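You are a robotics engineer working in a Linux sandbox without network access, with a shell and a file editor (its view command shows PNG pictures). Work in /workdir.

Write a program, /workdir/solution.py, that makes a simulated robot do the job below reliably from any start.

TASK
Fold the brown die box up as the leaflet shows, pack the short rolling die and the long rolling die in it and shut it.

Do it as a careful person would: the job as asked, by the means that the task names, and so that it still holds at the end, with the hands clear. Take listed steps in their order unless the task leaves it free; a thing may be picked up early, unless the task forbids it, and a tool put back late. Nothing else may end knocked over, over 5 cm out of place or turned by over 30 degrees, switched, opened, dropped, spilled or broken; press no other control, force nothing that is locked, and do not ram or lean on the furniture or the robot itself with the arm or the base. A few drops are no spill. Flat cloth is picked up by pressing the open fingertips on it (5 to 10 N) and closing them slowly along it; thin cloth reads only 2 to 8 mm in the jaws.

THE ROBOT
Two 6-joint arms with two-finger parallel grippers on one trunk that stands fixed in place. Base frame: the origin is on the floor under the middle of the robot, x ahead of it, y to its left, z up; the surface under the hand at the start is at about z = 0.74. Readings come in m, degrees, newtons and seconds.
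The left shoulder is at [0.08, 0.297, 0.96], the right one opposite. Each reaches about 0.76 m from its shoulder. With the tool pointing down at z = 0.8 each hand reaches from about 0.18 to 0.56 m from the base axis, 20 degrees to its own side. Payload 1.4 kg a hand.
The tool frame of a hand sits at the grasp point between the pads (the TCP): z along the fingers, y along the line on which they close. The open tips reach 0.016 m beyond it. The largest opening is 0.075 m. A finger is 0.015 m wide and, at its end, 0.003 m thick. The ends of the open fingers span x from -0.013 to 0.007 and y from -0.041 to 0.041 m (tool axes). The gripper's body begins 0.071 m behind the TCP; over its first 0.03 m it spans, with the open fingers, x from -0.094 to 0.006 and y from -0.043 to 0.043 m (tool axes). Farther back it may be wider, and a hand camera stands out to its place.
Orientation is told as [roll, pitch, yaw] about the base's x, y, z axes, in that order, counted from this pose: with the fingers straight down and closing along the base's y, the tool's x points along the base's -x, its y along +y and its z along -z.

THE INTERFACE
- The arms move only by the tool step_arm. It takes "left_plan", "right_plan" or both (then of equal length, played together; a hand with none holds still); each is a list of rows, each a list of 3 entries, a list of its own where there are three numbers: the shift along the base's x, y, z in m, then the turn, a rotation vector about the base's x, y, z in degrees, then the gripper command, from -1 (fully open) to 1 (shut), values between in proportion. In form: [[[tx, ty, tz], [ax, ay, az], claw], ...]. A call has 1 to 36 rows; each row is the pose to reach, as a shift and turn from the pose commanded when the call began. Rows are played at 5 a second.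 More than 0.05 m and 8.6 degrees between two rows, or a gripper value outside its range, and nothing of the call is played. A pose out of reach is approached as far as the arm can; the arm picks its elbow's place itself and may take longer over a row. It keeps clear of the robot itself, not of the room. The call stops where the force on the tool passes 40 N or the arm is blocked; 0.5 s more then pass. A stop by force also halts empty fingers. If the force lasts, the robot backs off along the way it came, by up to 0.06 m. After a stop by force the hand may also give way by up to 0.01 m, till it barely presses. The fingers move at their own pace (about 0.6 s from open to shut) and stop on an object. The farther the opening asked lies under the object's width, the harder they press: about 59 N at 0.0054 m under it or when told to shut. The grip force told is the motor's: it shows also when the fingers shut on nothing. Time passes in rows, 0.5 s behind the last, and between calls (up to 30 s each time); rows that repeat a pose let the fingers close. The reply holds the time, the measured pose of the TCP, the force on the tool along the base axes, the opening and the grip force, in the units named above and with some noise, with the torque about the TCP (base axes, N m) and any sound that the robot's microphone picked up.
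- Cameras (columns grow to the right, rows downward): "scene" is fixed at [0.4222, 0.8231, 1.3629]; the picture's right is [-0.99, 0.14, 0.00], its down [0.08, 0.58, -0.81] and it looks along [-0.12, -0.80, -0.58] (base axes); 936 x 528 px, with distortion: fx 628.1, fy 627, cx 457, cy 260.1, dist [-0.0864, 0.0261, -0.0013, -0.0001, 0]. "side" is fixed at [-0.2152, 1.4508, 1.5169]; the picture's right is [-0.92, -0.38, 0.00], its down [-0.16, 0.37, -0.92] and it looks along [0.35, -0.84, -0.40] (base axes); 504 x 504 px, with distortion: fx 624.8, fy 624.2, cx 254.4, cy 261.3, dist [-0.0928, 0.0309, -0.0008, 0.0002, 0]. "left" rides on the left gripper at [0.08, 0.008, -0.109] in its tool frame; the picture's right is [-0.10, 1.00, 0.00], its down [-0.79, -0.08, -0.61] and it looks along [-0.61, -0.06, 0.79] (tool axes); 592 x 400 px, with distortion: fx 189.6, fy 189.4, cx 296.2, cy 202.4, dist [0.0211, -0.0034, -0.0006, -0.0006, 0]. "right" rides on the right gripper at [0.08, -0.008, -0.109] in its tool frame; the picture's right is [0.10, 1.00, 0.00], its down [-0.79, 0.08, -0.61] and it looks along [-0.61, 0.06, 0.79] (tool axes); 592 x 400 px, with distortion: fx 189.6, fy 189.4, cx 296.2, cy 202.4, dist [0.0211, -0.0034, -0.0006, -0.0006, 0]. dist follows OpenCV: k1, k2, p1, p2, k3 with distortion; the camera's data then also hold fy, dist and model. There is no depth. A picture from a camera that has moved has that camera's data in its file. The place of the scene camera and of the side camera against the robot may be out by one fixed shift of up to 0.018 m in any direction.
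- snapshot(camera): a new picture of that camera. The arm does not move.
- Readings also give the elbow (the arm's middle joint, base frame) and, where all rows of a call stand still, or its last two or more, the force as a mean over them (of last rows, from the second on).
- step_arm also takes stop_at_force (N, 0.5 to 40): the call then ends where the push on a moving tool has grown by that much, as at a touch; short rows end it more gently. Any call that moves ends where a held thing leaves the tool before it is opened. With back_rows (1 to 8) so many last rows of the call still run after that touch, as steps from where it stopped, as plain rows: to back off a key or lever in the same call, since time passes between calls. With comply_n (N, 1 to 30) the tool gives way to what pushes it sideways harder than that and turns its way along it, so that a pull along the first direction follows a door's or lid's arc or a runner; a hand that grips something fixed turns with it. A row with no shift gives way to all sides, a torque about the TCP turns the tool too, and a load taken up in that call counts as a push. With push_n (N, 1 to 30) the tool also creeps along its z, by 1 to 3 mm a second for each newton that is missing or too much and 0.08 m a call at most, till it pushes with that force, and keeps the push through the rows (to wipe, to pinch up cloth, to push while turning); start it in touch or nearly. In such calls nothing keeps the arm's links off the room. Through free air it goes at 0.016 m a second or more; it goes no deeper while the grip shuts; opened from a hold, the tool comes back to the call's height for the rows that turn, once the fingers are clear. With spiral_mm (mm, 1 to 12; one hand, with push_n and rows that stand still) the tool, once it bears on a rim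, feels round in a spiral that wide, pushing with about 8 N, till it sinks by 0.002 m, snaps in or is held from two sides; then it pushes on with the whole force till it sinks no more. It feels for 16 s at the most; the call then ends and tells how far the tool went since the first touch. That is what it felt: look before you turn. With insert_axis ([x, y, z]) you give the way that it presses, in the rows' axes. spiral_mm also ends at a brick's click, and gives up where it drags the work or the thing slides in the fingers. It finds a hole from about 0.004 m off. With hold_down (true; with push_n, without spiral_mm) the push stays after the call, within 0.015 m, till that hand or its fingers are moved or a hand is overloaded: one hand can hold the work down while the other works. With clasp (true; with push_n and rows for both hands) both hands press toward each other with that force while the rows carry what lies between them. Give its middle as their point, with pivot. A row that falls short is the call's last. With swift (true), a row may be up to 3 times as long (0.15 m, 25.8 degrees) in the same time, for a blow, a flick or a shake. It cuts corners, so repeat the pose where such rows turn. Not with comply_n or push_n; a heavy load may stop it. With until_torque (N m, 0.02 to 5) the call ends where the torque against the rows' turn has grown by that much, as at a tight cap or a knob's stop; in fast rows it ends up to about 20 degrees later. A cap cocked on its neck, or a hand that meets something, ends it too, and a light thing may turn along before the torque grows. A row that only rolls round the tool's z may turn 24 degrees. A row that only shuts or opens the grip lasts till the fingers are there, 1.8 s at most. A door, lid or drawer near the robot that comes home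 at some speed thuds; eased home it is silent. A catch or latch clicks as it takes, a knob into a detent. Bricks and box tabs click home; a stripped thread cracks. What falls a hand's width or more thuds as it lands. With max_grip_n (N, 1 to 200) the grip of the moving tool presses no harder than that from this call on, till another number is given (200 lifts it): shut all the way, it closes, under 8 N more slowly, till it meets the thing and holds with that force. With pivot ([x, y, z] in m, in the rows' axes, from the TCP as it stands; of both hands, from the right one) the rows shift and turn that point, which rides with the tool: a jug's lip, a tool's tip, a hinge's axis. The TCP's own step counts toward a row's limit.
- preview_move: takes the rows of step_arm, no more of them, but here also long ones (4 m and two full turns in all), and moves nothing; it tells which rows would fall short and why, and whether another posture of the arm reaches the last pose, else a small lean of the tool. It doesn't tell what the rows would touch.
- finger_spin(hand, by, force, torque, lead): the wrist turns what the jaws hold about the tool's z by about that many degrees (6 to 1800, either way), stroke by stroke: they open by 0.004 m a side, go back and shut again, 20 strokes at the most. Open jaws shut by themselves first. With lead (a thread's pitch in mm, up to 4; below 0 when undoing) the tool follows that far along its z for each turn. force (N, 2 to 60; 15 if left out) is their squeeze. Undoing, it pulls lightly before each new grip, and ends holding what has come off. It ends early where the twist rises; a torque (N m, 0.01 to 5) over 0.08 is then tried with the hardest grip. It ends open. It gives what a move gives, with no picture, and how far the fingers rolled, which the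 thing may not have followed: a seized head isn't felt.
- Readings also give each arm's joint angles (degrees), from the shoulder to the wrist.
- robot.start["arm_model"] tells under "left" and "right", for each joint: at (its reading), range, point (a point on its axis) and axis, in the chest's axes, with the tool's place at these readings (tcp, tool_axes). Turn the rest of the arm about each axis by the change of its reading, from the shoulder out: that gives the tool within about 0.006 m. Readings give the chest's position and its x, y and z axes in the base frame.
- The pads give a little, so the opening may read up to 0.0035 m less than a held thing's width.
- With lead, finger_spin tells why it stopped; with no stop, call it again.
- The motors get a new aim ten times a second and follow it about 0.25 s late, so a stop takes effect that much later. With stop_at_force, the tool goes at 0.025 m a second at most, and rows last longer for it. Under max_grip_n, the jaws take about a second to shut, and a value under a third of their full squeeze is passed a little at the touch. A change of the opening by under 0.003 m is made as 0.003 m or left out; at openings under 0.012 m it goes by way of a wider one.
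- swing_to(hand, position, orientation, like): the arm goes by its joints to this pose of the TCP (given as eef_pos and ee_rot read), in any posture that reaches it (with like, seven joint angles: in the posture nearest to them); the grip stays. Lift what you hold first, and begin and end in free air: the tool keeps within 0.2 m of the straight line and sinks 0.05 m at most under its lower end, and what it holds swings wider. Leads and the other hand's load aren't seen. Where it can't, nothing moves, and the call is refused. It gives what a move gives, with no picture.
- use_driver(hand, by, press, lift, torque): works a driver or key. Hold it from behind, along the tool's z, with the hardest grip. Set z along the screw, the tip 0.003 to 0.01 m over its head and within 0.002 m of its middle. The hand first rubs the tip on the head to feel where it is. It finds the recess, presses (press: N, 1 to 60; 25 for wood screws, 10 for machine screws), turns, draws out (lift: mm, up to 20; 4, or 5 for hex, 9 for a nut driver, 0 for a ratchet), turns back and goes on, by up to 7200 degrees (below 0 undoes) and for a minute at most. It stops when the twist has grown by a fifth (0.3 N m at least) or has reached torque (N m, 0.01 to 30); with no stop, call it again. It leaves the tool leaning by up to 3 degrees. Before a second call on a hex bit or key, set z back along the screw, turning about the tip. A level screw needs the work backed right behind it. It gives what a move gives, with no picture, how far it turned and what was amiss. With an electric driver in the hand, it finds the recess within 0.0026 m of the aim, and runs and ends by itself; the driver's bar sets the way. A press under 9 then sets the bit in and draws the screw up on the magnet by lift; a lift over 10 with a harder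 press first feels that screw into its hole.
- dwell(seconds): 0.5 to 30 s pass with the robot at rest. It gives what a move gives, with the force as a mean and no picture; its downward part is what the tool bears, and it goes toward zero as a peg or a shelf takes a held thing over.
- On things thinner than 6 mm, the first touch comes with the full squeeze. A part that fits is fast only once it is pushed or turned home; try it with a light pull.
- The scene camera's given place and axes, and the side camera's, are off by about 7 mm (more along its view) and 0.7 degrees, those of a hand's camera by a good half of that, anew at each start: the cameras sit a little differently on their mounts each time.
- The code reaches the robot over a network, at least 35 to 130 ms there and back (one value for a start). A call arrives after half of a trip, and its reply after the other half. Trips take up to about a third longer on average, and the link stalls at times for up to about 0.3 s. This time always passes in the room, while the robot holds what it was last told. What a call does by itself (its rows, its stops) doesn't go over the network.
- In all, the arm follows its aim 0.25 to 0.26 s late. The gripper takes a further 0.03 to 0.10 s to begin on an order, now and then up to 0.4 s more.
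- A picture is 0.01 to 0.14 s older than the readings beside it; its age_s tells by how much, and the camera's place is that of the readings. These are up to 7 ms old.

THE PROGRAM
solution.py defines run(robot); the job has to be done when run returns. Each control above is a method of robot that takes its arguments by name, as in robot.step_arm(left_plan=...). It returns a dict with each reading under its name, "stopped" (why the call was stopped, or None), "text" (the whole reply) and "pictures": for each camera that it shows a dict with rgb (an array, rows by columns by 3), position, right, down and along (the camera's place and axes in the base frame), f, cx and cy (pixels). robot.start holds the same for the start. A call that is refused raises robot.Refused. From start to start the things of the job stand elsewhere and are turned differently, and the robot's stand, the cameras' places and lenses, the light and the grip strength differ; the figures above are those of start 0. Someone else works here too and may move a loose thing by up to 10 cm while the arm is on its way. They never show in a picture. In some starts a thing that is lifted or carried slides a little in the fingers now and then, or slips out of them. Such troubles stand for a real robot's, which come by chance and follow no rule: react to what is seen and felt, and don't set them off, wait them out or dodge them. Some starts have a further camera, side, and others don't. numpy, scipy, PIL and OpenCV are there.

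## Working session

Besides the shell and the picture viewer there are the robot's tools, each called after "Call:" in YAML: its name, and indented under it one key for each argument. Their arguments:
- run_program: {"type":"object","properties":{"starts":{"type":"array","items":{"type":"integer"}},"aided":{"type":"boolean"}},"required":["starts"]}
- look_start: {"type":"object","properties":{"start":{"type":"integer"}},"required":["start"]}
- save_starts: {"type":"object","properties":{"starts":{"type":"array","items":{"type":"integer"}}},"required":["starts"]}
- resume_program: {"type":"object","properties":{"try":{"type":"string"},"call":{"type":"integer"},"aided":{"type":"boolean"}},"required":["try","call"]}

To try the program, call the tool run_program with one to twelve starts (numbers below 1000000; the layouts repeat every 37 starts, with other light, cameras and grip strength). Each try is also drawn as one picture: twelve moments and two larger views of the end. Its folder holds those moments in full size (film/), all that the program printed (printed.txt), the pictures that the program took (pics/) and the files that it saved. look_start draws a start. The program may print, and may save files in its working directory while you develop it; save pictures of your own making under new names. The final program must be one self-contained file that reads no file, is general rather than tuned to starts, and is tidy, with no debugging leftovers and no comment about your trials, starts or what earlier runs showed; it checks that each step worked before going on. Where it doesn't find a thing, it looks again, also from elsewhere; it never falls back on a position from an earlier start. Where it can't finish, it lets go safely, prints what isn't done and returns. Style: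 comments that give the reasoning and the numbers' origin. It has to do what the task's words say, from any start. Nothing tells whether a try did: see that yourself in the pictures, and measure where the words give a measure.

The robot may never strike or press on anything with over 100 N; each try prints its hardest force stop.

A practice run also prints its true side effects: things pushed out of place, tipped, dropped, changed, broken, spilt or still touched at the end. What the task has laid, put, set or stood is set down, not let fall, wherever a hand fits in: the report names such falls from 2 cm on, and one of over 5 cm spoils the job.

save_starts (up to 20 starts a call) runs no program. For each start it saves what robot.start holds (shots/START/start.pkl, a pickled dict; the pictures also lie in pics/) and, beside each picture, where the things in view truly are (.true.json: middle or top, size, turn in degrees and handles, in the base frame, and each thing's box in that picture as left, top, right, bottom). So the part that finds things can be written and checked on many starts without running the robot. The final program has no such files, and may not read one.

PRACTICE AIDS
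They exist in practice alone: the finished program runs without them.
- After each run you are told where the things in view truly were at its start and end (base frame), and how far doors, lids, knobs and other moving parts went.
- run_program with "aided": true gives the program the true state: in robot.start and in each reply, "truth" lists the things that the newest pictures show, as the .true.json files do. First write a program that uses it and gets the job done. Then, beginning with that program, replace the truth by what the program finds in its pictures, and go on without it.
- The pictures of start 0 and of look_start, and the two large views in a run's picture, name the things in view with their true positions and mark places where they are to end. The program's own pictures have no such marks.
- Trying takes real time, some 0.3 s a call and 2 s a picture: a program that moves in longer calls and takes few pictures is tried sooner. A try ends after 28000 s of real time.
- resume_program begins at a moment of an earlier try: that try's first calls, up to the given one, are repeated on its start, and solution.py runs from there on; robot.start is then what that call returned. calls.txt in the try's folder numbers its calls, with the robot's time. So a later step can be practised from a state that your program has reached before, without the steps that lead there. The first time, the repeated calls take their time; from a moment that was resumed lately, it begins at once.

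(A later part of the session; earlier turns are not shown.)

Call:
run_program:
  starts: [100,101,102,103,104,105,106,107,108,109,110,111]

```text
start 100: the program ran to its end; ended at 1009 s after 448 calls; force stops 0; side effects: none; picture: runs/062_start100/film.png
truly, at the start (base frame, m): brown die box middle [0.399, 0.059, 0.741], turned 106.0 degrees; short rolling die middle [0.455, 0.31, 0.748], turned -168.0 degrees; brown die box inside top [0.397, 0.058, 0.743], turned 106.0 degrees; long rolling die middle [0.297, -0.251, 0.748], turned 52.0 degrees; brown die box left back ear middle [0.347, -0.062, 0.741], turned to 0.0 degrees (shut 90.0, open 0.0); brown die box left lid wing middle [0.266, -0.073, 0.741], turned to 0.0 degrees (shut 90.0, open 0.0); brown die box left side middle [0.427, -0.04, 0.741], turned to -0.0 degrees (shut 90.0, open 0.0); brown die box lid middle [0.244, 0.016, 0.741], turned to -0.0 degrees (shut 90.0, open 0.0); brown die box back wall middle [0.319, 0.037, 0.741], turned to -0.0 degrees (shut 90.0, open 0.0); brown die box lid flap middle [0.173, -0.004, 0.741], turned to -0.0 degrees (shut 90.0, open 0.0); brown die box left front ear middle [0.506, -0.018, 0.741], turned to -0.0 degrees (shut 90.0, open 0.0); brown die box right lid wing middle [0.217, 0.102, 0.741], turned to 0.0 degrees (shut 90.0, open 0.0); brown die box right back ear middle [0.292, 0.136, 0.741], turned to 0.0 degrees (shut 90.0, open 0.0); brown die box front wall middle [0.479, 0.081, 0.741], turned to -0.0 degrees (shut 90.0, open 0.0); brown die box wall top middle [0.508, 0.089, 0.741], turned to -0.0 degrees (shut 90.0, open 0.0); brown die box right side middle [0.371, 0.158, 0.741], turned to -0.0 degrees (shut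 90.0, open 0.0)
truly, at the end (base frame, m): brown die box middle [0.39, -0.003, 0.741], turned -1.0 degrees; short rolling die middle [0.368, 0.023, 0.751], turned -180.0 degrees; brown die box inside top [0.39, -0.001, 0.743], turned -1.0 degrees; long rolling die middle [0.407, -0.018, 0.751], turned -2.0 degrees; brown die box wall top middle [0.389, -0.057, 0.795], turned to 81.5 degrees (shut 90.0, open 0.0); brown die box left front ear middle [0.342, -0.056, 0.768], turned to 89.6 degrees (shut 90.0, open 0.0); brown die box left back ear middle [0.343, 0.051, 0.768], turned to 89.6 degrees (shut 90.0, open 0.0); brown die box front wall middle [0.389, -0.06, 0.768], turned to 89.5 degrees (shut 90.0, open 0.0); brown die box back wall middle [0.39, 0.055, 0.768], turned to 87.7 degrees (shut 90.0, open 0.0); brown die box inner wall middle [0.389, -0.053, 0.769], turned to 97.6 degrees (shut 90.0, open 0.0); brown die box lid flap middle [0.389, -0.048, 0.771], turned to 86.5 degrees (shut 90.0, open 0.0); brown die box right front ear middle [0.437, -0.057, 0.768], turned to 89.6 degrees (shut 90.0, open 0.0); brown die box right back ear middle [0.438, 0.05, 0.768], turned to 89.5 degrees (shut 90.0, open 0.0); brown die box left lid wing middle [0.318, 0.002, 0.775], turned to 89.3 degrees (shut 90.0, open 0.0); brown die box left side middle [0.313, -0.002, 0.768], turned to 89.5 degrees (shut 90.0, open 0.0); brown die box lid middle [0.39, 0.004, 0.793], turned to 93.3 degrees (shut 90.0, open 0.0)
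truly, parts that move: brown die box left back ear turns from 90 (shut) to 0 (open) degrees: 0 at the start, -9.3 to 154.8 on the way, 89.6 at the end; brown die box left lid wing turns from 90 (shut) to 0 (open) degrees: 0 at the start, 0 to 150.8 on the way, 89.3 at the end; brown die box left side turns from 90 (shut) to 0 (open) degrees: -0 at the start, -0 to 139.2 on the way, 89.5 at the end; brown die box lid turns from 90 (shut) to 0 (open) degrees: -0 at the start, -0.2 to 93.3 on the way, 93.3 at the end; brown die box back wall turns from 90 (shut) to 0 (open) degrees: -0 at the start, -0.6 to 90.5 on the way, 87.7 at the end; brown die box lid flap turns from 90 (shut) to 0 (open) degrees: -0 at the start, -14.4 to 111.5 on the way, 86.5 at the end; brown die box left front ear turns from 90 (shut) to 0 (open) degrees: -0 at the start, -9.3 to 155.5 on the way, 89.6 at the end; brown die box right lid wing turns from 90 (shut) to 0 (open) degrees: 0 at the start, 0 to 152.6 on the way, 90.5 at the end
Could not raise and lock the front wall: the tabs have not clicked home.
The box is folded, packed and shut.

start 101: the program ran to its end; ended at 929 s after 388 calls; force stops 0; side effects: none; picture: runs/062_start101/film.png
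truly, at the start (base frame, m): brown die box middle [0.461, -0.006, 0.741], turned -84.0 degrees; short rolling die middle [0.633, 0.183, 0.748], turned -173.0 degrees; brown die box inside top [0.462, -0.006, 0.743], turned -84.0 degrees; long rolling die middle [0.457, -0.307, 0.748], turned 155.0 degrees; brown die box inner wall middle [0.319, -0.019, 0.741], turned to -0.0 degrees (shut 90.0, open 0.0); brown die box wall top middle [0.348, -0.017, 0.741], turned to -0.0 degrees (shut 90.0, open 0.0); brown die box right front ear middle [0.389, -0.116, 0.741], turned to -0.0 degrees (shut 90.0, open 0.0); brown die box front wall middle [0.378, -0.014, 0.741], turned to -0.0 degrees (shut 90.0, open 0.0); brown die box right side middle [0.471, -0.108, 0.741], turned to -0.0 degrees (shut 90.0, open 0.0); brown die box left front ear middle [0.369, 0.089, 0.741], turned to -0.0 degrees (shut 90.0, open 0.0); brown die box left side middle [0.451, 0.097, 0.741], turned to -0.0 degrees (shut 90.0, open 0.0); brown die box right back ear middle [0.553, -0.1, 0.741], turned to 0.0 degrees (shut 90.0, open 0.0); brown die box back wall middle [0.544, 0.002, 0.741], turned to -0.0 degrees (shut 90.0, open 0.0); brown die box left back ear middle [0.533, 0.105, 0.741], turned to 0.0 degrees (shut 90.0, open 0.0)
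truly, at the end (base frame, m): brown die box middle [0.392, -0.008, 0.741], turned 0.0 degrees; short rolling die middle [0.368, 0.019, 0.751], turned -180.0 degrees; brown die box inside top [0.392, -0.006, 0.743], turned 0.0 degrees; long rolling die middle [0.405, -0.023, 0.751], turned 179.0 degrees; brown die box wall top middle [0.391, -0.061, 0.795], turned to 81.2 degrees (shut 90.0, open 0.0); brown die box left front ear middle [0.344, -0.061, 0.768], turned to 89.6 degrees (shut 90.0, open 0.0); brown die box front wall middle [0.391, -0.065, 0.768], turned to 89.5 degrees (shut 90.0, open 0.0); brown die box inner wall middle [0.391, -0.057, 0.769], turned to 97.9 degrees (shut 90.0, open 0.0); brown die box left back ear middle [0.344, 0.046, 0.768], turned to 89.6 degrees (shut 90.0, open 0.0); brown die box lid flap middle [0.391, -0.053, 0.77], turned to 86.3 degrees (shut 90.0, open 0.0); brown die box back wall middle [0.392, 0.05, 0.768], turned to 87.7 degrees (shut 90.0, open 0.0); brown die box right front ear middle [0.439, -0.061, 0.768], turned to 89.6 degrees (shut 90.0, open 0.0); brown die box right back ear middle [0.439, 0.046, 0.768], turned to 89.5 degrees (shut 90.0, open 0.0); brown die box left side middle [0.315, -0.008, 0.768], turned to 89.5 degrees (shut 90.0, open 0.0); brown die box left lid wing middle [0.319, -0.003, 0.775], turned to 89.3 degrees (shut 90.0, open 0.0); brown die box lid middle [0.392, -0.001, 0.793], turned to 93.5 degrees (shut 90.0, open 0.0)
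truly, parts that move: brown die box inner wall turns from 90 (shut) to 0 (open) degrees: -0 at the start, -6.1 to 111.1 on the way, 97.9 at the end; brown die box wall top turns from 90 (shut) to 0 (open) degrees: -0 at the start, -0 to 102.9 on the way, 81.2 at the end; brown die box right front ear turns from 90 (shut) to 0 (open) degrees: -0 at the start, -10.6 to 157.7 on the way, 89.6 at the end; brown die box front wall turns from 90 (shut) to 0 (open) degrees: -0 at the start, -0.1 to 91.4 on the way, 89.5 at the end; brown die box right side turns from 90 (shut) to 0 (open) degrees: -0 at the start, -0 to 139.8 on the way, 89.5 at the end; brown die box left front ear turns from 90 (shut) to 0 (open) degrees: -0 at the start, -9.7 to 153.6 on the way, 89.6 at the end; brown die box left side turns from 90 (shut) to 0 (open) degrees: -0 at the start, -0 to 139.4 on the way, 89.5 at the end; brown die box right back ear turns from 90 (shut) to 0 (open) degrees: 0 at the start, -10.6 to 150.9 on the way, 89.5 at the end
The box is folded, packed and shut.

start 102: the program ran to its end; ended at 906 s after 374 calls; force stops 0; side effects: none; picture: runs/062_start102/film.png
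truly, at the start (base frame, m): brown die box middle [0.47, 0.061, 0.741], turned -84.0 degrees; short rolling die middle [0.606, 0.418, 0.748], turned -149.0 degrees; brown die box inside top [0.472, 0.061, 0.743], turned -84.0 degrees; long rolling die middle [0.576, -0.157, 0.748], turned 111.0 degrees; brown die box left front ear middle [0.376, 0.154, 0.741], turned to -0.0 degrees (shut 90.0, open 0.0)
truly, at the end (base frame, m): brown die box middle [0.392, 0.003, 0.741], turned -4.0 degrees; short rolling die middle [0.37, 0.028, 0.751], turned -178.0 degrees; brown die box inside top [0.393, 0.004, 0.743], turned -4.0 degrees; long rolling die middle [0.403, -0.013, 0.751], turned 178.0 degrees; brown die box left back ear middle [0.348, 0.059, 0.768], turned to 89.6 degrees (shut 90.0, open 0.0); brown die box wall top middle [0.389, -0.051, 0.795], turned to 79.9 degrees (shut 90.0, open 0.0); brown die box left front ear middle [0.342, -0.048, 0.768], turned to 89.6 degrees (shut 90.0, open 0.0); brown die box back wall middle [0.396, 0.06, 0.768], turned to 87.7 degrees (shut 90.0, open 0.0); brown die box front wall middle [0.389, -0.054, 0.768], turned to 89.6 degrees (shut 90.0, open 0.0); brown die box inner wall middle [0.389, -0.047, 0.769], turned to 99.2 degrees (shut 90.0, open 0.0); brown die box lid flap middle [0.39, -0.043, 0.771], turned to 86.7 degrees (shut 90.0, open 0.0); brown die box right front ear middle [0.436, -0.054, 0.768], turned to 89.6 degrees (shut 90.0, open 0.0); brown die box left lid wing middle [0.321, 0.012, 0.775], turned to 89.7 degrees (shut 90.0, open 0.0); brown die box right back ear middle [0.443, 0.053, 0.768], turned to 89.5 degrees (shut 90.0, open 0.0); brown die box left side middle [0.316, 0.007, 0.768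], turned to 89.4 degrees (shut 90.0, open 0.0); brown die box lid middle [0.393, 0.01, 0.794], turned to 93.1 degrees (shut 90.0, open 0.0)
truly, parts that move: brown die box left front ear turns from 90 (shut) to 0 (open) degrees: -0 at the start, -13.1 to 155.8 on the way, 89.6 at the end; brown die box left side turns from 90 (shut) to 0 (open) degrees: -0 at the start, -0 to 141 on the way, 89.4 at the end; brown die box inner wall turns from 90 (shut) to 0 (open) degrees: -0 at the start, -6.1 to 111.6 on the way, 99.2 at the end; brown die box left back ear turns from 90 (shut) to 0 (open) degrees: 0 at the start, -13.1 to 152.8 on the way, 89.6 at the end; brown die box wall top turns from 90 (shut) to 0 (open) degrees: -0 at the start, -0 to 99.8 on the way, 79.9 at the end; brown die box front wall turns from 90 (shut) to 0 (open) degrees: -0 at the start, -0.1 to 91.2 on the way, 89.6 at the end; brown die box right front ear turns from 90 (shut) to 0 (open) degrees: -0 at the start, -10.2 to 152 on the way, 89.6 at the end; brown die box right side turns from 90 (shut) to 0 (open) degrees: -0 at the start, -0 to 139.6 on the way, 89.3 at the end
The box is folded, packed and shut.

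start 103: the program ran to its end; ended at 897 s after 388 calls; force stops 0; side effects: none; picture: runs/062_start103/film.png
truly, at the start (base frame, m): brown die box middle [0.478, 0.135, 0.741], turned -99.0 degrees; short rolling die middle [0.418, 0.341, 0.748], turned -133.0 degrees; brown die box inside top [0.479, 0.135, 0.743], turned -99.0 degrees; long rolling die middle [0.34, -0.191, 0.748], turned -137.0 degrees; brown die box inner wall middle [0.337, 0.158, 0.741], turned to -0.0 degrees (shut 90.0, open 0.0); brown die box right front ear middle [0.38, 0.047, 0.741], turned to -0.0 degrees (shut 90.0, open 0.0); brown die box wall top middle [0.366, 0.153, 0.741], turned to -0.0 degrees (shut 90.0, open 0.0); brown die box front wall middle [0.395, 0.149, 0.741], turned to -0.0 degrees (shut 90.0, open 0.0); brown die box left front ear middle [0.412, 0.25, 0.741], turned to -0.0 degrees (shut 90.0, open 0.0); brown die box right side middle [0.461, 0.033, 0.741], turned to -0.0 degrees (shut 90.0, open 0.0); brown die box left side middle [0.494, 0.237, 0.741], turned to -0.0 degrees (shut 90.0, open 0.0); brown die box right back ear middle [0.543, 0.021, 0.741], turned to 0.0 degrees (shut 90.0, open 0.0); brown die box left back ear middle [0.575, 0.224, 0.741], turned to 0.0 degrees (shut 90.0, open 0.0); brown die box back wall middle [0.56, 0.122, 0.741], turned to -0.0 degrees (shut 90.0, open 0.0); brown die box right lid wing middle [0.625, 0.02, 0.741], turned to 0.0 degrees (shut 90.0, open 0.0); brown die box lid middle [0.637, 0.11, 0.741], turned to -0.0 degrees (shut 90.0, open 0.0)
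truly, at the end (base frame, m): brown die box middle [0.391, -0.006, 0.741], turned -2.0 degrees; short rolling die middle [0.368, 0.017, 0.751], turned -177.0 degrees; brown die box inside top [0.391, -0.005, 0.743], turned -2.0 degrees; long rolling die middle [0.4, -0.023, 0.751], turned 179.0 degrees; brown die box wall top middle [0.389, -0.06, 0.795], turned to 79.7 degrees (shut 90.0, open 0.0); brown die box left front ear middle [0.342, -0.058, 0.768], turned to 89.6 degrees (shut 90.0, open 0.0); brown die box left back ear middle [0.346, 0.049, 0.768], turned to 89.6 degrees (shut 90.0, open 0.0); brown die box front wall middle [0.389, -0.063, 0.768], turned to 89.6 degrees (shut 90.0, open 0.0); brown die box inner wall middle [0.39, -0.056, 0.769], turned to 99.4 degrees (shut 90.0, open 0.0); brown die box back wall middle [0.394, 0.051, 0.768], turned to 87.7 degrees (shut 90.0, open 0.0); brown die box lid flap middle [0.39, -0.051, 0.77], turned to 86.3 degrees (shut 90.0, open 0.0); brown die box right front ear middle [0.437, -0.061, 0.768], turned to 89.6 degrees (shut 90.0, open 0.0); brown die box right back ear middle [0.441, 0.045, 0.768], turned to 89.5 degrees (shut 90.0, open 0.0); brown die box left lid wing middle [0.319, 0.001, 0.774], turned to 89.0 degrees (shut 90.0, open 0.0); brown die box left side middle [0.315, -0.004, 0.768], turned to 89.5 degrees (shut 90.0, open 0.0); brown die box lid middle [0.392, 0.001, 0.793], turned to 93.5 degrees (shut 90.0, open 0.0)
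truly, parts that move: brown die box inner wall turns from 90 (shut) to 0 (open) degrees: -0 at the start, -6.4 to 107.4 on the way, 99.4 at the end; brown die box right front ear turns from 90 (shut) to 0 (open) degrees: -0 at the start, -7.7 to 155.4 on the way, 89.6 at the end; brown die box wall top turns from 90 (shut) to 0 (open) degrees: -0 at the start, -0 to 100.9 on the way, 79.7 at the end; brown die box front wall turns from 90 (shut) to 0 (open) degrees: -0 at the start, -0 to 91.5 on the way, 89.6 at the end; brown die box left front ear turns from 90 (shut) to 0 (open) degrees: -0 at the start, -11.7 to 154.4 on the way, 89.6 at the end; brown die box right side turns from 90 (shut) to 0 (open) degrees: -0 at the start, -0 to 138.4 on the way, 89.6 at the end; brown die box left side turns from 90 (shut) to 0 (open) degrees: -0 at the start, -0 to 140.3 on the way, 89.5 at the end; brown die box right back ear turns from 90 (shut) to 0 (open) degrees: 0 at the start, -7.7 to 152.2 on the way, 89.5 at the end
The box is folded, packed and shut.

start 104: the program ran to its end; ended at 957 s after 394 calls; force stops 0; side effects: none; picture: runs/062_start104/film.png
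truly, at the start (base frame, m): brown die box middle [0.418, 0.135, 0.741], turned -14.0 degrees; short rolling die middle [0.292, 0.312, 0.748], turned -109.0 degrees; brown die box inside top [0.418, 0.136, 0.743], turned -14.0 degrees; long rolling die middle [0.464, -0.184, 0.748], turned 163.0 degrees; brown die box left front ear middle [0.298, 0.079, 0.741], turned to -0.0 degrees (shut 90.0, open 0.0); brown die box inner wall middle [0.384, -0.004, 0.741], turned to -0.0 degrees (shut 90.0, open 0.0); brown die box wall top middle [0.391, 0.025, 0.741], turned to -0.0 degrees (shut 90.0, open 0.0); brown die box front wall middle [0.398, 0.054, 0.741], turned to -0.0 degrees (shut 90.0, open 0.0); brown die box left back ear middle [0.337, 0.239, 0.741], turned to 0.0 degrees (shut 90.0, open 0.0); brown die box left side middle [0.318, 0.159, 0.741], turned to -0.0 degrees (shut 90.0, open 0.0); brown die box left lid wing middle [0.368, 0.315, 0.741], turned to 0.0 degrees (shut 90.0, open 0.0); brown die box back wall middle [0.438, 0.216, 0.741], turned to -0.0 degrees (shut 90.0, open 0.0); brown die box right front ear middle [0.499, 0.03, 0.741], turned to -0.0 degrees (shut 90.0, open 0.0); brown die box lid middle [0.456, 0.291, 0.741], turned to -0.0 degrees (shut 90.0, open 0.0); brown die box lid flap middle [0.473, 0.363, 0.741], turned to -0.0 degrees (shut 90.0, open 0.0); brown die box right side middle [0.518, 0.11, 0.741], turned to -0.0 degrees (shut 90.0, open 0.0)
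truly, at the end (base frame, m): brown die box middle [0.395, -0.008, 0.741], turned -1.0 degrees; short rolling die middle [0.373, 0.019, 0.751], turned -179.0 degrees; brown die box inside top [0.395, -0.006, 0.743], turned -1.0 degrees; long rolling die middle [0.409, -0.023, 0.751], turned -178.0 degrees; brown die box wall top middle [0.394, -0.061, 0.795], turned to 80.5 degrees (shut 90.0, open 0.0); brown die box left front ear middle [0.347, -0.06, 0.768], turned to 89.6 degrees (shut 90.0, open 0.0); brown die box front wall middle [0.394, -0.064, 0.768], turned to 89.5 degrees (shut 90.0, open 0.0); brown die box left back ear middle [0.349, 0.047, 0.768], turned to 89.5 degrees (shut 90.0, open 0.0); brown die box inner wall middle [0.394, -0.057, 0.769], turned to 98.6 degrees (shut 90.0, open 0.0); brown die box lid flap middle [0.394, -0.053, 0.771], turned to 86.9 degrees (shut 90.0, open 0.0); brown die box back wall middle [0.396, 0.05, 0.768], turned to 87.6 degrees (shut 90.0, open 0.0); brown die box right front ear middle [0.442, -0.062, 0.768], turned to 89.6 degrees (shut 90.0, open 0.0); brown die box right back ear middle [0.443, 0.045, 0.768], turned to 89.5 degrees (shut 90.0, open 0.0); brown die box left side middle [0.318, -0.006, 0.768], turned to 89.4 degrees (shut 90.0, open 0.0); brown die box left lid wing middle [0.323, -0.002, 0.775], turned to 89.8 degrees (shut 90.0, open 0.0); brown die box lid middle [0.395, 0.0, 0.794], turned to 92.9 degrees (shut 90.0, open 0.0)
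truly, parts that move: brown die box left front ear turns from 90 (shut) to 0 (open) degrees: -0 at the start, -9.4 to 152.3 on the way, 89.6 at the end; brown die box inner wall turns from 90 (shut) to 0 (open) degrees: -0 at the start, -6.7 to 110.7 on the way, 98.6 at the end; brown die box wall top turns from 90 (shut) to 0 (open) degrees: -0 at the start, -0 to 112.6 on the way, 80.5 at the end; brown die box front wall turns from 90 (shut) to 0 (open) degrees: -0 at the start, -0.1 to 91.4 on the way, 89.5 at the end; brown die box left back ear turns from 90 (shut) to 0 (open) degrees: 0 at the start, -9.4 to 150.8 on the way, 89.5 at the end; brown die box left side turns from 90 (shut) to 0 (open) degrees: -0 at the start, -0 to 139.2 on the way, 89.4 at the end; brown die box left lid wing turns from 90 (shut) to 0 (open) degrees: 0 at the start, 0 to 151.9 on the way, 89.8 at the end; brown die box back wall turns from 90 (shut) to 0 (open) degrees: -0 at the start, -0.6 to 90.5 on the way, 87.6 at the end
The box is folded, packed and shut.

start 105: the program ran to its end; ended at 953 s after 389 calls; force stops 0; side effects: none; picture: runs/062_start105/film.png
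truly, at the start (base frame, m): brown die box middle [0.363, 0.276, 0.741], turned 3.0 degrees; short rolling die middle [0.205, 0.41, 0.748], turned -43.0 degrees; brown die box inside top [0.363, 0.277, 0.743], turned 3.0 degrees; long rolling die middle [0.33, -0.037, 0.748], turned 23.0 degrees; brown die box left lid wing middle [0.264, 0.435, 0.741], turned to 0.0 degrees (shut 90.0, open 0.0); brown die box lid middle [0.355, 0.437, 0.741], turned to -0.0 degrees (shut 90.0, open 0.0); brown die box lid flap middle [0.351, 0.51, 0.741], turned to -0.0 degrees (shut 90.0, open 0.0); brown die box back wall middle [0.359, 0.359, 0.741], turned to -0.0 degrees (shut 90.0, open 0.0); brown die box left back ear middle [0.256, 0.353, 0.741], turned to 0.0 degrees (shut 90.0, open 0.0); brown die box inner wall middle [0.37, 0.133, 0.741], turned to -0.0 degrees (shut 90.0, open 0.0); brown die box right lid wing middle [0.446, 0.444, 0.741], turned to 0.0 degrees (shut 90.0, open 0.0); brown die box left front ear middle [0.264, 0.188, 0.741], turned to -0.0 degrees (shut 90.0, open 0.0); brown die box wall top middle [0.369, 0.163, 0.741], turned to -0.0 degrees (shut 90.0, open 0.0); brown die box right back ear middle [0.462, 0.363, 0.741], turned to 0.0 degrees (shut 90.0, open 0.0); brown die box left side middle [0.26, 0.27, 0.741], turned to -0.0 degrees (shut 90.0, open 0.0); brown die box front wall middle [0.367, 0.192, 0.741], turned to -0.0 degrees (shut 90.0, open 0.0)
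truly, at the end (base frame, m): brown die box middle [0.411, -0.026, 0.741], turned 5.0 degrees; short rolling die middle [0.423, -0.041, 0.751], turned 7.0 degrees; brown die box inside top [0.411, -0.025, 0.743], turned 5.0 degrees; long rolling die middle [0.382, -0.003, 0.751], turned 3.0 degrees; brown die box left front ear middle [0.368, -0.084, 0.768], turned to 89.6 degrees (shut 90.0, open 0.0); brown die box wall top middle [0.415, -0.08, 0.795], turned to 81.4 degrees (shut 90.0, open 0.0); brown die box front wall middle [0.416, -0.083, 0.768], turned to 89.5 degrees (shut 90.0, open 0.0); brown die box inner wall middle [0.415, -0.076, 0.769], turned to 97.8 degrees (shut 90.0, open 0.0); brown die box lid flap middle [0.415, -0.071, 0.766], turned to 84.0 degrees (shut 90.0, open 0.0); brown die box left side middle [0.335, -0.033, 0.768], turned to 89.9 degrees (shut 90.0, open 0.0); brown die box left lid wing middle [0.338, -0.027, 0.772], turned to 89.6 degrees (shut 90.0, open 0.0); brown die box right front ear middle [0.462, -0.076, 0.768], turned to 89.6 degrees (shut 90.0, open 0.0); brown die box left back ear middle [0.359, 0.023, 0.768], turned to 89.5 degrees (shut 90.0, open 0.0); brown die box back wall middle [0.406, 0.031, 0.768], turned to 87.8 degrees (shut 90.0, open 0.0); brown die box lid middle [0.41, -0.019, 0.791], turned to 95.7 degrees (shut 90.0, open 0.0); brown die box right back ear middle [0.453, 0.031, 0.768], turned to 89.5 degrees (shut 90.0, open 0.0)
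truly, parts that move: brown die box left lid wing turns from 90 (shut) to 0 (open) degrees: 0 at the start, 0 to 151.4 on the way, 89.6 at the end; brown die box lid turns from 90 (shut) to 0 (open) degrees: -0 at the start, -1.2 to 95.7 on the way, 95.7 at the end; brown die box lid flap turns from 90 (shut) to 0 (open) degrees: -0 at the start, -14.2 to 113.2 on the way, 84 at the end; brown die box back wall turns from 90 (shut) to 0 (open) degrees: -0 at the start, -0.5 to 90.5 on the way, 87.8 at the end; brown die box left back ear turns from 90 (shut) to 0 (open) degrees: 0 at the start, -9.9 to 153 on the way, 89.5 at the end; brown die box inner wall turns from 90 (shut) to 0 (open) degrees: -0 at the start, -6.7 to 105.9 on the way, 97.8 at the end; brown die box right lid wing turns from 90 (shut) to 0 (open) degrees: 0 at the start, 0 to 152.3 on the way, 90.3 at the end; brown die box left front ear turns from 90 (shut) to 0 (open) degrees: -0 at the start, -9.9 to 152.9 on the way, 89.6 at the end
The box is folded, packed and shut.

start 106: the program ran to its end; ended at 963 s after 403 calls; force stops 0; side effects: none; picture: runs/062_start106/film.png
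truly, at the start (base frame, m): brown die box middle [0.405, -0.054, 0.741], turned -18.0 degrees; short rolling die middle [0.283, 0.232, 0.748], turned 125.0 degrees; brown die box inside top [0.405, -0.052, 0.743], turned -18.0 degrees; long rolling die middle [0.245, -0.245, 0.748], turned -51.0 degrees; brown die box left lid wing middle [0.369, 0.13, 0.741], turned to 0.0 degrees (shut 90.0, open 0.0); brown die box left back ear middle [0.332, 0.057, 0.741], turned to 0.0 degrees (shut 90.0, open 0.0); brown die box left front ear middle [0.281, -0.1, 0.741], turned to -0.0 degrees (shut 90.0, open 0.0); brown die box left side middle [0.306, -0.022, 0.741], turned to -0.0 degrees (shut 90.0, open 0.0); brown die box lid middle [0.454, 0.1, 0.741], turned to -0.0 degrees (shut 90.0, open 0.0); brown die box wall top middle [0.37, -0.161, 0.741], turned to -0.0 degrees (shut 90.0, open 0.0); brown die box front wall middle [0.379, -0.133, 0.741], turned to -0.0 degrees (shut 90.0, open 0.0); brown die box inner wall middle [0.36, -0.189, 0.741], turned to -0.0 degrees (shut 90.0, open 0.0); brown die box back wall middle [0.43, 0.026, 0.741], turned to -0.0 degrees (shut 90.0, open 0.0); brown die box lid flap middle [0.477, 0.17, 0.741], turned to -0.0 degrees (shut 90.0, open 0.0); brown die box right lid wing middle [0.542, 0.074, 0.741], turned to 0.0 degrees (shut 90.0, open 0.0); brown die box right front ear middle [0.477, -0.164, 0.741], turned to -0.0 degrees (shut 90.0, open 0.0)
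truly, at the end (base frame, m): brown die box middle [0.389, -0.007, 0.741], turned -2.0 degrees; short rolling die middle [0.369, 0.018, 0.751], turned -176.0 degrees; brown die box inside top [0.389, -0.005, 0.743], turned -2.0 degrees; long rolling die middle [0.403, -0.023, 0.751], turned 1.0 degrees; brown die box wall top middle [0.387, -0.06, 0.795], turned to 79.8 degrees (shut 90.0, open 0.0); brown die box left front ear middle [0.34, -0.058, 0.768], turned to 89.6 degrees (shut 90.0, open 0.0); brown die box front wall middle [0.387, -0.063, 0.768], turned to 89.6 degrees (shut 90.0, open 0.0); brown die box left back ear middle [0.344, 0.049, 0.768], turned to 89.5 degrees (shut 90.0, open 0.0); brown die box inner wall middle [0.387, -0.056, 0.769], turned to 99.3 degrees (shut 90.0, open 0.0); brown die box lid flap middle [0.388, -0.052, 0.772], turned to 87.1 degrees (shut 90.0, open 0.0); brown die box back wall middle [0.392, 0.051, 0.768], turned to 87.6 degrees (shut 90.0, open 0.0); brown die box right front ear middle [0.435, -0.062, 0.768], turned to 89.6 degrees (shut 90.0, open 0.0); brown die box right back ear middle [0.439, 0.045, 0.768], turned to 89.5 degrees (shut 90.0, open 0.0); brown die box left side middle [0.313, -0.004, 0.768], turned to 89.8 degrees (shut 90.0, open 0.0); brown die box left lid wing middle [0.317, 0.001, 0.775], turned to 89.8 degrees (shut 90.0, open 0.0); brown die box lid middle [0.39, 0.001, 0.794], turned to 92.7 degrees (shut 90.0, open 0.0)
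truly, parts that move: brown die box left lid wing turns from 90 (shut) to 0 (open) degrees: 0 at the start, 0 to 152.1 on the way, 89.8 at the end; brown die box left back ear turns from 90 (shut) to 0 (open) degrees: 0 at the start, -7.8 to 153 on the way, 89.5 at the end; brown die box left front ear turns from 90 (shut) to 0 (open) degrees: -0 at the start, -7.8 to 151.6 on the way, 89.6 at the end; brown die box left side turns from 90 (shut) to 0 (open) degrees: -0 at the start, -0 to 138.4 on the way, 89.8 at the end; brown die box lid turns from 90 (shut) to 0 (open) degrees: -0 at the start, -0.2 to 92.7 on the way, 92.7 at the end; brown die box wall top turns from 90 (shut) to 0 (open) degrees: -0 at the start, -0 to 102.4 on the way, 79.8 at the end; brown die box front wall turns from 90 (shut) to 0 (open) degrees: -0 at the start, -0.1 to 90.4 on the way, 89.6 at the end; brown die box inner wall turns from 90 (shut) to 0 (open) degrees: -0 at the start, -6.7 to 108.7 on the way, 99.3 at the end
The box is folded, packed and shut.

start 107: the program ran to its end; ended at 921 s after 394 calls; force stops 0; side effects: none; picture: runs/062_start107/film.png
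truly, at the start (base frame, m): brown die box middle [0.354, 0.157, 0.741], turned -82.0 degrees; short rolling die middle [0.464, 0.402, 0.748], turned -13.0 degrees; brown die box inside top [0.356, 0.157, 0.743], turned -82.0 degrees; long rolling die middle [0.536, -0.195, 0.748], turned 56.0 degrees; brown die box left side middle [0.34, 0.259, 0.741], turned to -0.0 degrees (shut 90.0, open 0.0); brown die box left front ear middle [0.258, 0.248, 0.741], turned to -0.0 degrees (shut 90.0, open 0.0); brown die box front wall middle [0.272, 0.145, 0.741], turned to -0.0 degrees (shut 90.0, open 0.0); brown die box left back ear middle [0.422, 0.27, 0.741], turned to 0.0 degrees (shut 90.0, open 0.0); brown die box wall top middle [0.242, 0.141, 0.741], turned to -0.0 degrees (shut 90.0, open 0.0); brown die box back wall middle [0.437, 0.168, 0.741], turned to -0.0 degrees (shut 90.0, open 0.0); brown die box inner wall middle [0.213, 0.137, 0.741], turned to -0.0 degrees (shut 90.0, open 0.0); brown die box left lid wing middle [0.504, 0.269, 0.741], turned to 0.0 degrees (shut 90.0, open 0.0); brown die box right side middle [0.368, 0.054, 0.741], turned to -0.0 degrees (shut 90.0, open 0.0); brown die box right front ear middle [0.286, 0.043, 0.741], turned to -0.0 degrees (shut 90.0, open 0.0); brown die box lid middle [0.514, 0.179, 0.741], turned to -0.0 degrees (shut 90.0, open 0.0); brown die box right back ear middle [0.45, 0.066, 0.741], turned to 0.0 degrees (shut 90.0, open 0.0)
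truly, at the end (base frame, m): brown die box middle [0.39, 0.005, 0.741], turned -2.0 degrees; short rolling die middle [0.368, 0.027, 0.751], turned 1.0 degrees; brown die box inside top [0.39, 0.006, 0.743], turned -2.0 degrees; long rolling die middle [0.404, -0.012, 0.751], turned -2.0 degrees; brown die box left back ear middle [0.345, 0.06, 0.768], turned to 89.6 degrees (shut 90.0, open 0.0); brown die box wall top middle [0.388, -0.049, 0.795], turned to 81.5 degrees (shut 90.0, open 0.0); brown die box back wall middle [0.392, 0.062, 0.768], turned to 87.8 degrees (shut 90.0, open 0.0); brown die box left front ear middle [0.341, -0.047, 0.768], turned to 89.6 degrees (shut 90.0, open 0.0); brown die box front wall middle [0.388, -0.052, 0.768], turned to 89.5 degrees (shut 90.0, open 0.0); brown die box inner wall middle [0.389, -0.045, 0.769], turned to 97.7 degrees (shut 90.0, open 0.0); brown die box lid flap middle [0.389, -0.04, 0.768], turned to 84.9 degrees (shut 90.0, open 0.0); brown die box right back ear middle [0.44, 0.056, 0.768], turned to 89.6 degrees (shut 90.0, open 0.0); brown die box left lid wing middle [0.319, 0.013, 0.773], turned to 90.3 degrees (shut 90.0, open 0.0); brown die box right front ear middle [0.436, -0.05, 0.768], turned to 89.6 degrees (shut 90.0, open 0.0); brown die box lid middle [0.391, 0.012, 0.792], turned to 94.9 degrees (shut 90.0, open 0.0); brown die box left side middle [0.314, 0.008, 0.768], turned to 89.7 degrees (shut 90.0, open 0.0)
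truly, parts that move: brown die box left side turns from 90 (shut) to 0 (open) degrees: -0 at the start, -0 to 139.7 on the way, 89.7 at the end; brown die box left front ear turns from 90 (shut) to 0 (open) degrees: -0 at the start, -10.5 to 150.9 on the way, 89.6 at the end; brown die box front wall turns from 90 (shut) to 0 (open) degrees: -0 at the start, -0 to 90.9 on the way, 89.5 at the end; brown die box left back ear turns from 90 (shut) to 0 (open) degrees: 0 at the start, -10.5 to 151.4 on the way, 89.6 at the end; brown die box wall top turns from 90 (shut) to 0 (open) degrees: -0 at the start, -0 to 94.3 on the way, 81.5 at the end; brown die box back wall turns from 90 (shut) to 0 (open) degrees: -0 at the start, -0.6 to 90.5 on the way, 87.8 at the end; brown die box inner wall turns from 90 (shut) to 0 (open) degrees: -0 at the start, -4 to 111.2 on the way, 97.7 at the end; brown die box left lid wing turns from 90 (shut) to 0 (open) degrees: 0 at the start, 0 to 152.5 on the way, 90.3 at the end
The box is folded, packed and shut.

start 108: the program ran to its end; ended at 952 s after 416 calls; force stops 0; side effects: none; picture: runs/062_start108/film.png
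truly, at the start (base frame, m): brown die box middle [0.447, 0.03, 0.741], turned -69.0 degrees; short rolling die middle [0.465, 0.269, 0.748], turned -84.0 degrees; brown die box inside top [0.449, 0.03, 0.743], turned -69.0 degrees; long rolling die middle [0.49, -0.237, 0.748], turned 39.0 degrees; brown die box left side middle [0.41, 0.126, 0.741], turned to -0.0 degrees (shut 90.0, open 0.0); brown die box left front ear middle [0.333, 0.096, 0.741], turned to -0.0 degrees (shut 90.0, open 0.0); brown die box left back ear middle [0.487, 0.156, 0.741], turned to 0.0 degrees (shut 90.0, open 0.0); brown die box front wall middle [0.37, 0.0, 0.741], turned to -0.0 degrees (shut 90.0, open 0.0); brown die box wall top middle [0.342, -0.011, 0.741], turned to -0.0 degrees (shut 90.0, open 0.0); brown die box inner wall middle [0.314, -0.022, 0.741], turned to -0.0 degrees (shut 90.0, open 0.0); brown die box back wall middle [0.525, 0.06, 0.741], turned to -0.0 degrees (shut 90.0, open 0.0); brown die box left lid wing middle [0.568, 0.173, 0.741], turned to 0.0 degrees (shut 90.0, open 0.0); brown die box lid middle [0.598, 0.088, 0.741], turned to -0.0 degrees (shut 90.0, open 0.0); brown die box right side middle [0.485, -0.067, 0.741], turned to -0.0 degrees (shut 90.0, open 0.0); brown die box right front ear middle [0.408, -0.096, 0.741], turned to -0.0 degrees (shut 90.0, open 0.0); brown die box right back ear middle [0.561, -0.037, 0.741], turned to 0.0 degrees (shut 90.0, open 0.0)
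truly, at the end (base frame, m): brown die box middle [0.39, 0.014, 0.741], turned 1.0 degrees; short rolling die middle [0.367, 0.038, 0.751], turned 1.0 degrees; brown die box inside top [0.389, 0.016, 0.743], turned 1.0 degrees; long rolling die middle [0.335, -0.4, 0.748], turned -1.0 degrees; brown die box lid flap middle [0.388, 0.176, 0.87], turned to 64.8 degrees (shut 90.0, open 0.0); brown die box left lid wing middle [0.317, 0.135, 0.829], turned to 90.7 degrees (shut 90.0, open 0.0); brown die box lid middle [0.388, 0.146, 0.814], turned to -0.2 degrees (shut 90.0, open 0.0); brown die box right lid wing middle [0.46, 0.136, 0.829], turned to 91.4 degrees (shut 90.0, open 0.0); brown die box back wall middle [0.389, 0.09, 0.76], turned to 44.0 degrees (shut 90.0, open 0.0); brown die box left back ear middle [0.342, 0.069, 0.768], turned to 86.2 degrees (shut 90.0, open 0.0); brown die box wall top middle [0.39, -0.039, 0.795], turned to 78.9 degrees (shut 90.0, open 0.0); brown die box left front ear middle [0.343, -0.04, 0.768], turned to 89.6 degrees (shut 90.0, open 0.0); brown die box right back ear middle [0.436, 0.069, 0.768], turned to 88.6 degrees (shut 90.0, open 0.0); brown die box front wall middle [0.39, -0.042, 0.768], turned to 89.6 degrees (shut 90.0, open 0.0); brown die box inner wall middle [0.39, -0.035, 0.77], turned to 100.1 degrees (shut 90.0, open 0.0); brown die box left side middle [0.313, 0.014, 0.768], turned to 89.4 degrees (shut 90.0, open 0.0)
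truly, parts that move: brown die box left side turns from 90 (shut) to 0 (open) degrees: -0 at the start, -0 to 139.8 on the way, 89.4 at the end; brown die box left front ear turns from 90 (shut) to 0 (open) degrees: -0 at the start, -10.6 to 149.5 on the way, 89.6 at the end; brown die box left back ear turns from 90 (shut) to 0 (open) degrees: 0 at the start, -10.6 to 153.3 on the way, 86.2 at the end; brown die box front wall turns from 90 (shut) to 0 (open) degrees: -0 at the start, -0 to 91.2 on the way, 89.6 at the end; brown die box wall top turns from 90 (shut) to 0 (open) degrees: -0 at the start, -0 to 100.9 on the way, 78.9 at the end; brown die box inner wall turns from 90 (shut) to 0 (open) degrees: -0 at the start, -2.7 to 106.9 on the way, 100.1 at the end; brown die box back wall turns from 90 (shut) to 0 (open) degrees: -0 at the start, -0.4 to 90.5 on the way, 44 at the end; brown die box left lid wing turns from 90 (shut) to 0 (open) degrees: 0 at the start, 0 to 152 on the way, 90.7 at the end
Could not pack the long die: the right hand does not reach [405. -10. 830.].
Could not pack the long die: the right hand does not reach [405. -10. 830.].
Could not pack the long die: the right hand does not reach [405. -10. 830.].
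Could not pack the long die: the right hand does not reach [405. -10. 830.].
Not done: pack the long die, shut the lid, clear the hands.

start 109: the program ran to its end; ended at 868 s after 370 calls; force stops 0; side effects: none; picture: runs/062_start109/film.png
truly, at the start (base frame, m): brown die box middle [0.398, -0.016, 0.741], turned 106.0 degrees; short rolling die middle [0.451, 0.183, 0.748], turned 50.0 degrees; brown die box inside top [0.397, -0.016, 0.743], turned 106.0 degrees; long rolling die middle [0.424, -0.394, 0.748], turned 35.0 degrees; brown die box left lid wing middle [0.265, -0.147, 0.741], turned to 0.0 degrees (shut 90.0, open 0.0); brown die box left back ear middle [0.347, -0.137, 0.741], turned to 0.0 degrees (shut 90.0, open 0.0); brown die box lid middle [0.243, -0.059, 0.741], turned to -0.0 degrees (shut 90.0, open 0.0); brown die box back wall middle [0.318, -0.038, 0.741], turned to -0.0 degrees (shut 90.0, open 0.0); brown die box lid flap middle [0.173, -0.079, 0.741], turned to -0.0 degrees (shut 90.0, open 0.0); brown die box left side middle [0.426, -0.115, 0.741], turned to -0.0 degrees (shut 90.0, open 0.0); brown die box right lid wing middle [0.216, 0.027, 0.741], turned to 0.0 degrees (shut 90.0, open 0.0); brown die box right back ear middle [0.291, 0.061, 0.741], turned to 0.0 degrees (shut 90.0, open 0.0); brown die box left front ear middle [0.506, -0.093, 0.741], turned to -0.0 degrees (shut 90.0, open 0.0); brown die box front wall middle [0.479, 0.007, 0.741], turned to -0.0 degrees (shut 90.0, open 0.0); brown die box right side middle [0.371, 0.084, 0.741], turned to -0.0 degrees (shut 90.0, open 0.0); brown die box wall top middle [0.507, 0.015, 0.741], turned to -0.0 degrees (shut 90.0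, open 0.0)
truly, at the end (base frame, m): brown die box middle [0.392, -0.008, 0.741], turned -1.0 degrees; short rolling die middle [0.371, 0.019, 0.751], turned 0.0 degrees; brown die box inside top [0.392, -0.006, 0.743], turned -1.0 degrees; long rolling die middle [0.408, -0.025, 0.751], turned 1.0 degrees; brown die box wall top middle [0.392, -0.062, 0.795], turned to 81.7 degrees (shut 90.0, open 0.0); brown die box left front ear middle [0.344, -0.061, 0.768], turned to 89.6 degrees (shut 90.0, open 0.0); brown die box front wall middle [0.392, -0.065, 0.768], turned to 89.5 degrees (shut 90.0, open 0.0); brown die box left back ear middle [0.345, 0.046, 0.768], turned to 89.4 degrees (shut 90.0, open 0.0); brown die box inner wall middle [0.392, -0.058, 0.769], turned to 97.5 degrees (shut 90.0, open 0.0); brown die box lid flap middle [0.392, -0.053, 0.772], turned to 87.2 degrees (shut 90.0, open 0.0); brown die box back wall middle [0.393, 0.05, 0.768], turned to 87.6 degrees (shut 90.0, open 0.0); brown die box right front ear middle [0.439, -0.062, 0.768], turned to 89.6 degrees (shut 90.0, open 0.0); brown die box right back ear middle [0.44, 0.045, 0.768], turned to 89.4 degrees (shut 90.0, open 0.0); brown die box left side middle [0.315, -0.007, 0.768], turned to 89.3 degrees (shut 90.0, open 0.0); brown die box left lid wing middle [0.32, -0.003, 0.775], turned to 89.6 degrees (shut 90.0, open 0.0); brown die box lid middle [0.392, -0.001, 0.794], turned to 92.6 degrees (shut 90.0, open 0.0)
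truly, parts that move: brown die box left lid wing turns from 90 (shut) to 0 (open) degrees: 0 at the start, 0 to 151.5 on the way, 89.6 at the end; brown die box left back ear turns from 90 (shut) to 0 (open) degrees: 0 at the start, -11.5 to 151.8 on the way, 89.4 at the end; brown die box lid turns from 90 (shut) to 0 (open) degrees: -0 at the start, -1.3 to 92.6 on the way, 92.6 at the end; brown die box back wall turns from 90 (shut) to 0 (open) degrees: -0 at the start, -0.5 to 90.5 on the way, 87.6 at the end; brown die box lid flap turns from 90 (shut) to 0 (open) degrees: -0 at the start, -16.3 to 116.5 on the way, 87.2 at the end; brown die box left side turns from 90 (shut) to 0 (open) degrees: -0 at the start, -0 to 140.2 on the way, 89.3 at the end; brown die box right lid wing turns from 90 (shut) to 0 (open) degrees: 0 at the start, 0 to 152.8 on the way, 90.5 at the end; brown die box right back ear turns from 90 (shut) to 0 (open) degrees: 0 at the start, -9.9 to 152.2 on the way, 89.4 at the end
The box is folded, packed and shut.

start 110: the program ran to its end; ended at 997 s after 464 calls; force stops 0; side effects: db short was dropped, not set down; picture: runs/062_start110/film.png
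truly, at the start (base frame, m): brown die box middle [0.436, 0.047, 0.741], turned -80.0 degrees; short rolling die middle [0.457, 0.256, 0.748], turned 60.0 degrees; brown die box inside top [0.437, 0.047, 0.743], turned -80.0 degrees; long rolling die middle [0.464, -0.294, 0.748], turned -10.0 degrees; brown die box right front ear middle [0.373, -0.069, 0.741], turned to -0.0 degrees (shut 90.0, open 0.0); brown die box inner wall middle [0.295, 0.021, 0.741], turned to -0.0 degrees (shut 90.0, open 0.0); brown die box wall top middle [0.324, 0.027, 0.741], turned to -0.0 degrees (shut 90.0, open 0.0); brown die box front wall middle [0.354, 0.032, 0.741], turned to -0.0 degrees (shut 90.0, open 0.0); brown die box right side middle [0.454, -0.054, 0.741], turned to -0.0 degrees (shut 90.0, open 0.0); brown die box right back ear middle [0.535, -0.039, 0.741], turned to 0.0 degrees (shut 90.0, open 0.0); brown die box left front ear middle [0.336, 0.133, 0.741], turned to -0.0 degrees (shut 90.0, open 0.0); brown die box back wall middle [0.517, 0.062, 0.741], turned to -0.0 degrees (shut 90.0, open 0.0); brown die box left side middle [0.417, 0.149, 0.741], turned to -0.0 degrees (shut 90.0, open 0.0); brown die box right lid wing middle [0.613, -0.012, 0.741], turned to 0.0 degrees (shut 90.0, open 0.0); brown die box left back ear middle [0.498, 0.163, 0.741], turned to 0.0 degrees (shut 90.0, open 0.0); brown die box lid middle [0.594, 0.076, 0.741], turned to -0.0 degrees (shut 90.0, open 0.0)
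truly, at the end (base frame, m): brown die box middle [0.39, 0.004, 0.741], turned 1.0 degrees; short rolling die middle [0.063, 0.203, 0.054], turned 73.0 degrees; brown die box inside top [0.39, 0.006, 0.743], turned 1.0 degrees; long rolling die middle [0.342, -0.415, 0.748], turned 1.0 degrees; brown die box lid flap middle [0.388, 0.164, 0.872], turned to 65.0 degrees (shut 90.0, open 0.0); brown die box left lid wing middle [0.316, 0.123, 0.831], turned to 90.8 degrees (shut 90.0, open 0.0); brown die box lid middle [0.388, 0.135, 0.815], turned to -0.4 degrees (shut 90.0, open 0.0); brown die box right lid wing middle [0.46, 0.125, 0.831], turned to 91.5 degrees (shut 90.0, open 0.0); brown die box back wall middle [0.389, 0.08, 0.76], turned to 45.2 degrees (shut 90.0, open 0.0); brown die box left back ear middle [0.341, 0.057, 0.769], turned to 90.1 degrees (shut 90.0, open 0.0); brown die box wall top middle [0.39, -0.049, 0.795], turned to 81.6 degrees (shut 90.0, open 0.0); brown die box left front ear middle [0.343, -0.05, 0.769], turned to 89.6 degrees (shut 90.0, open 0.0); brown die box front wall middle [0.39, -0.052, 0.768], turned to 89.5 degrees (shut 90.0, open 0.0); brown die box inner wall middle [0.39, -0.045, 0.769], turned to 97.5 degrees (shut 90.0, open 0.0); brown die box right back ear middle [0.436, 0.058, 0.768], turned to 89.7 degrees (shut 90.0, open 0.0); brown die box right front ear middle [0.438, -0.048, 0.768], turned to 89.6 degrees (shut 90.0, open 0.0)
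truly, parts that move: brown die box right front ear turns from 90 (shut) to 0 (open) degrees: -0 at the start, -11 to 155.3 on the way, 89.6 at the end; brown die box inner wall turns from 90 (shut) to 0 (open) degrees: -0 at the start, -6.6 to 111.7 on the way, 97.5 at the end; brown die box wall top turns from 90 (shut) to 0 (open) degrees: -0 at the start, -0 to 99.3 on the way, 81.6 at the end; brown die box front wall turns from 90 (shut) to 0 (open) degrees: -0 at the start, -0.1 to 90.4 on the way, 89.5 at the end; brown die box right side turns from 90 (shut) to 0 (open) degrees: -0 at the start, -0 to 140 on the way, 89.5 at the end; brown die box right back ear turns from 90 (shut) to 0 (open) degrees: 0 at the start, -11 to 152.1 on the way, 89.7 at the end; brown die box left front ear turns from 90 (shut) to 0 (open) degrees: -0 at the start, -9.8 to 154.1 on the way, 89.6 at the end; brown die box back wall turns from 90 (shut) to 0 (open) degrees: -0 at the start, -0.6 to 90.5 on the way, 45.2 at the end
Could not move the short die aside: the left hand holds 0.0 mm, not 28.
Could not pack the short die: the left hand holds 0.0 mm, not 28.
Could not pack the short die: a die is not seen.
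Could not pack the short die: a die is not seen.
Could not pack the short die: a die is not seen.
Not done: pack the short die, pack the long die, shut the lid, clear the hands.

start 111: the program ran to its end; ended at 936 s after 411 calls; force stops 0; side effects: none; picture: runs/062_start111/film.png
truly, at the start (base frame, m): brown die box middle [0.365, 0.113, 0.741], turned -54.0 degrees; short rolling die middle [0.38, 0.362, 0.748], turned 167.0 degrees; brown die box inside top [0.366, 0.114, 0.743], turned -54.0 degrees; long rolling die middle [0.387, -0.211, 0.748], turned 27.0 degrees; brown die box inner wall middle [0.249, 0.029, 0.741], turned to -0.0 degrees (shut 90.0, open 0.0); brown die box right front ear middle [0.358, -0.019, 0.741], turned to -0.0 degrees (shut 90.0, open 0.0); brown die box wall top middle [0.273, 0.047, 0.741], turned to -0.0 degrees (shut 90.0, open 0.0); brown die box front wall middle [0.297, 0.064, 0.741], turned to -0.0 degrees (shut 90.0, open 0.0); brown die box left side middle [0.305, 0.197, 0.741], turned to -0.0 degrees (shut 90.0, open 0.0); brown die box right side middle [0.425, 0.029, 0.741], turned to -0.0 degrees (shut 90.0, open 0.0); brown die box left back ear middle [0.372, 0.245, 0.741], turned to 0.0 degrees (shut 90.0, open 0.0); brown die box left front ear middle [0.238, 0.148, 0.741], turned to -0.0 degrees (shut 90.0, open 0.0); brown die box left lid wing middle [0.445, 0.283, 0.741], turned to 0.0 degrees (shut 90.0, open 0.0); brown die box back wall middle [0.432, 0.162, 0.741], turned to -0.0 degrees (shut 90.0, open 0.0); brown die box right back ear middle [0.492, 0.078, 0.741], turned to 0.0 degrees (shut 90.0, open 0.0); brown die box lid middle [0.496, 0.207, 0.741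], turned to -0.0 degrees (shut 90.0, open 0.0)
truly, at the end (base frame, m): brown die box middle [0.392, -0.003, 0.741], turned -2.0 degrees; short rolling die middle [0.371, 0.025, 0.751], turned 179.0 degrees; brown die box inside top [0.392, -0.001, 0.743], turned -2.0 degrees; long rolling die middle [0.406, -0.018, 0.751], turned -1.0 degrees; brown die box wall top middle [0.391, -0.056, 0.795], turned to 79.8 degrees (shut 90.0, open 0.0); brown die box left front ear middle [0.343, -0.055, 0.768], turned to 89.6 degrees (shut 90.0, open 0.0); brown die box left back ear middle [0.347, 0.052, 0.768], turned to 89.5 degrees (shut 90.0, open 0.0); brown die box front wall middle [0.391, -0.06, 0.768], turned to 89.6 degrees (shut 90.0, open 0.0); brown die box back wall middle [0.394, 0.055, 0.768], turned to 87.8 degrees (shut 90.0, open 0.0); brown die box inner wall middle [0.391, -0.052, 0.769], turned to 99.4 degrees (shut 90.0, open 0.0); brown die box lid flap middle [0.391, -0.048, 0.768], turned to 85.1 degrees (shut 90.0, open 0.0); brown die box right front ear middle [0.438, -0.058, 0.768], turned to 89.6 degrees (shut 90.0, open 0.0); brown die box right back ear middle [0.441, 0.049, 0.768], turned to 89.5 degrees (shut 90.0, open 0.0); brown die box left lid wing middle [0.32, 0.005, 0.773], turned to 89.6 degrees (shut 90.0, open 0.0); brown die box lid middle [0.392, 0.004, 0.792], turned to 94.7 degrees (shut 90.0, open 0.0); brown die box left side middle [0.316, 0.0, 0.768], turned to 89.7 degrees (shut 90.0, open 0.0)
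truly, parts that move: brown die box inner wall turns from 90 (shut) to 0 (open) degrees: -0 at the start, -6.3 to 110.3 on the way, 99.4 at the end; brown die box right front ear turns from 90 (shut) to 0 (open) degrees: -0 at the start, -10.8 to 156.4 on the way, 89.6 at the end; brown die box wall top turns from 90 (shut) to 0 (open) degrees: -0 at the start, -0 to 100.9 on the way, 79.8 at the end; brown die box front wall turns from 90 (shut) to 0 (open) degrees: -0 at the start, -0 to 90.4 on the way, 89.6 at the end; brown die box left side turns from 90 (shut) to 0 (open) degrees: -0 at the start, -0 to 139.4 on the way, 89.7 at the end; brown die box right side turns from 90 (shut) to 0 (open) degrees: -0 at the start, -0 to 139.9 on the way, 89.8 at the end; brown die box left back ear turns from 90 (shut) to 0 (open) degrees: 0 at the start, -9.8 to 150.6 on the way, 89.5 at the end; brown die box left front ear turns from 90 (shut) to 0 (open) degrees: -0 at the start, -9.8 to 155.2 on the way, 89.6 at the end
Could not move the long die aside: the right hand holds 0.0 mm, not 28.
The box is folded, packed and shut.
```

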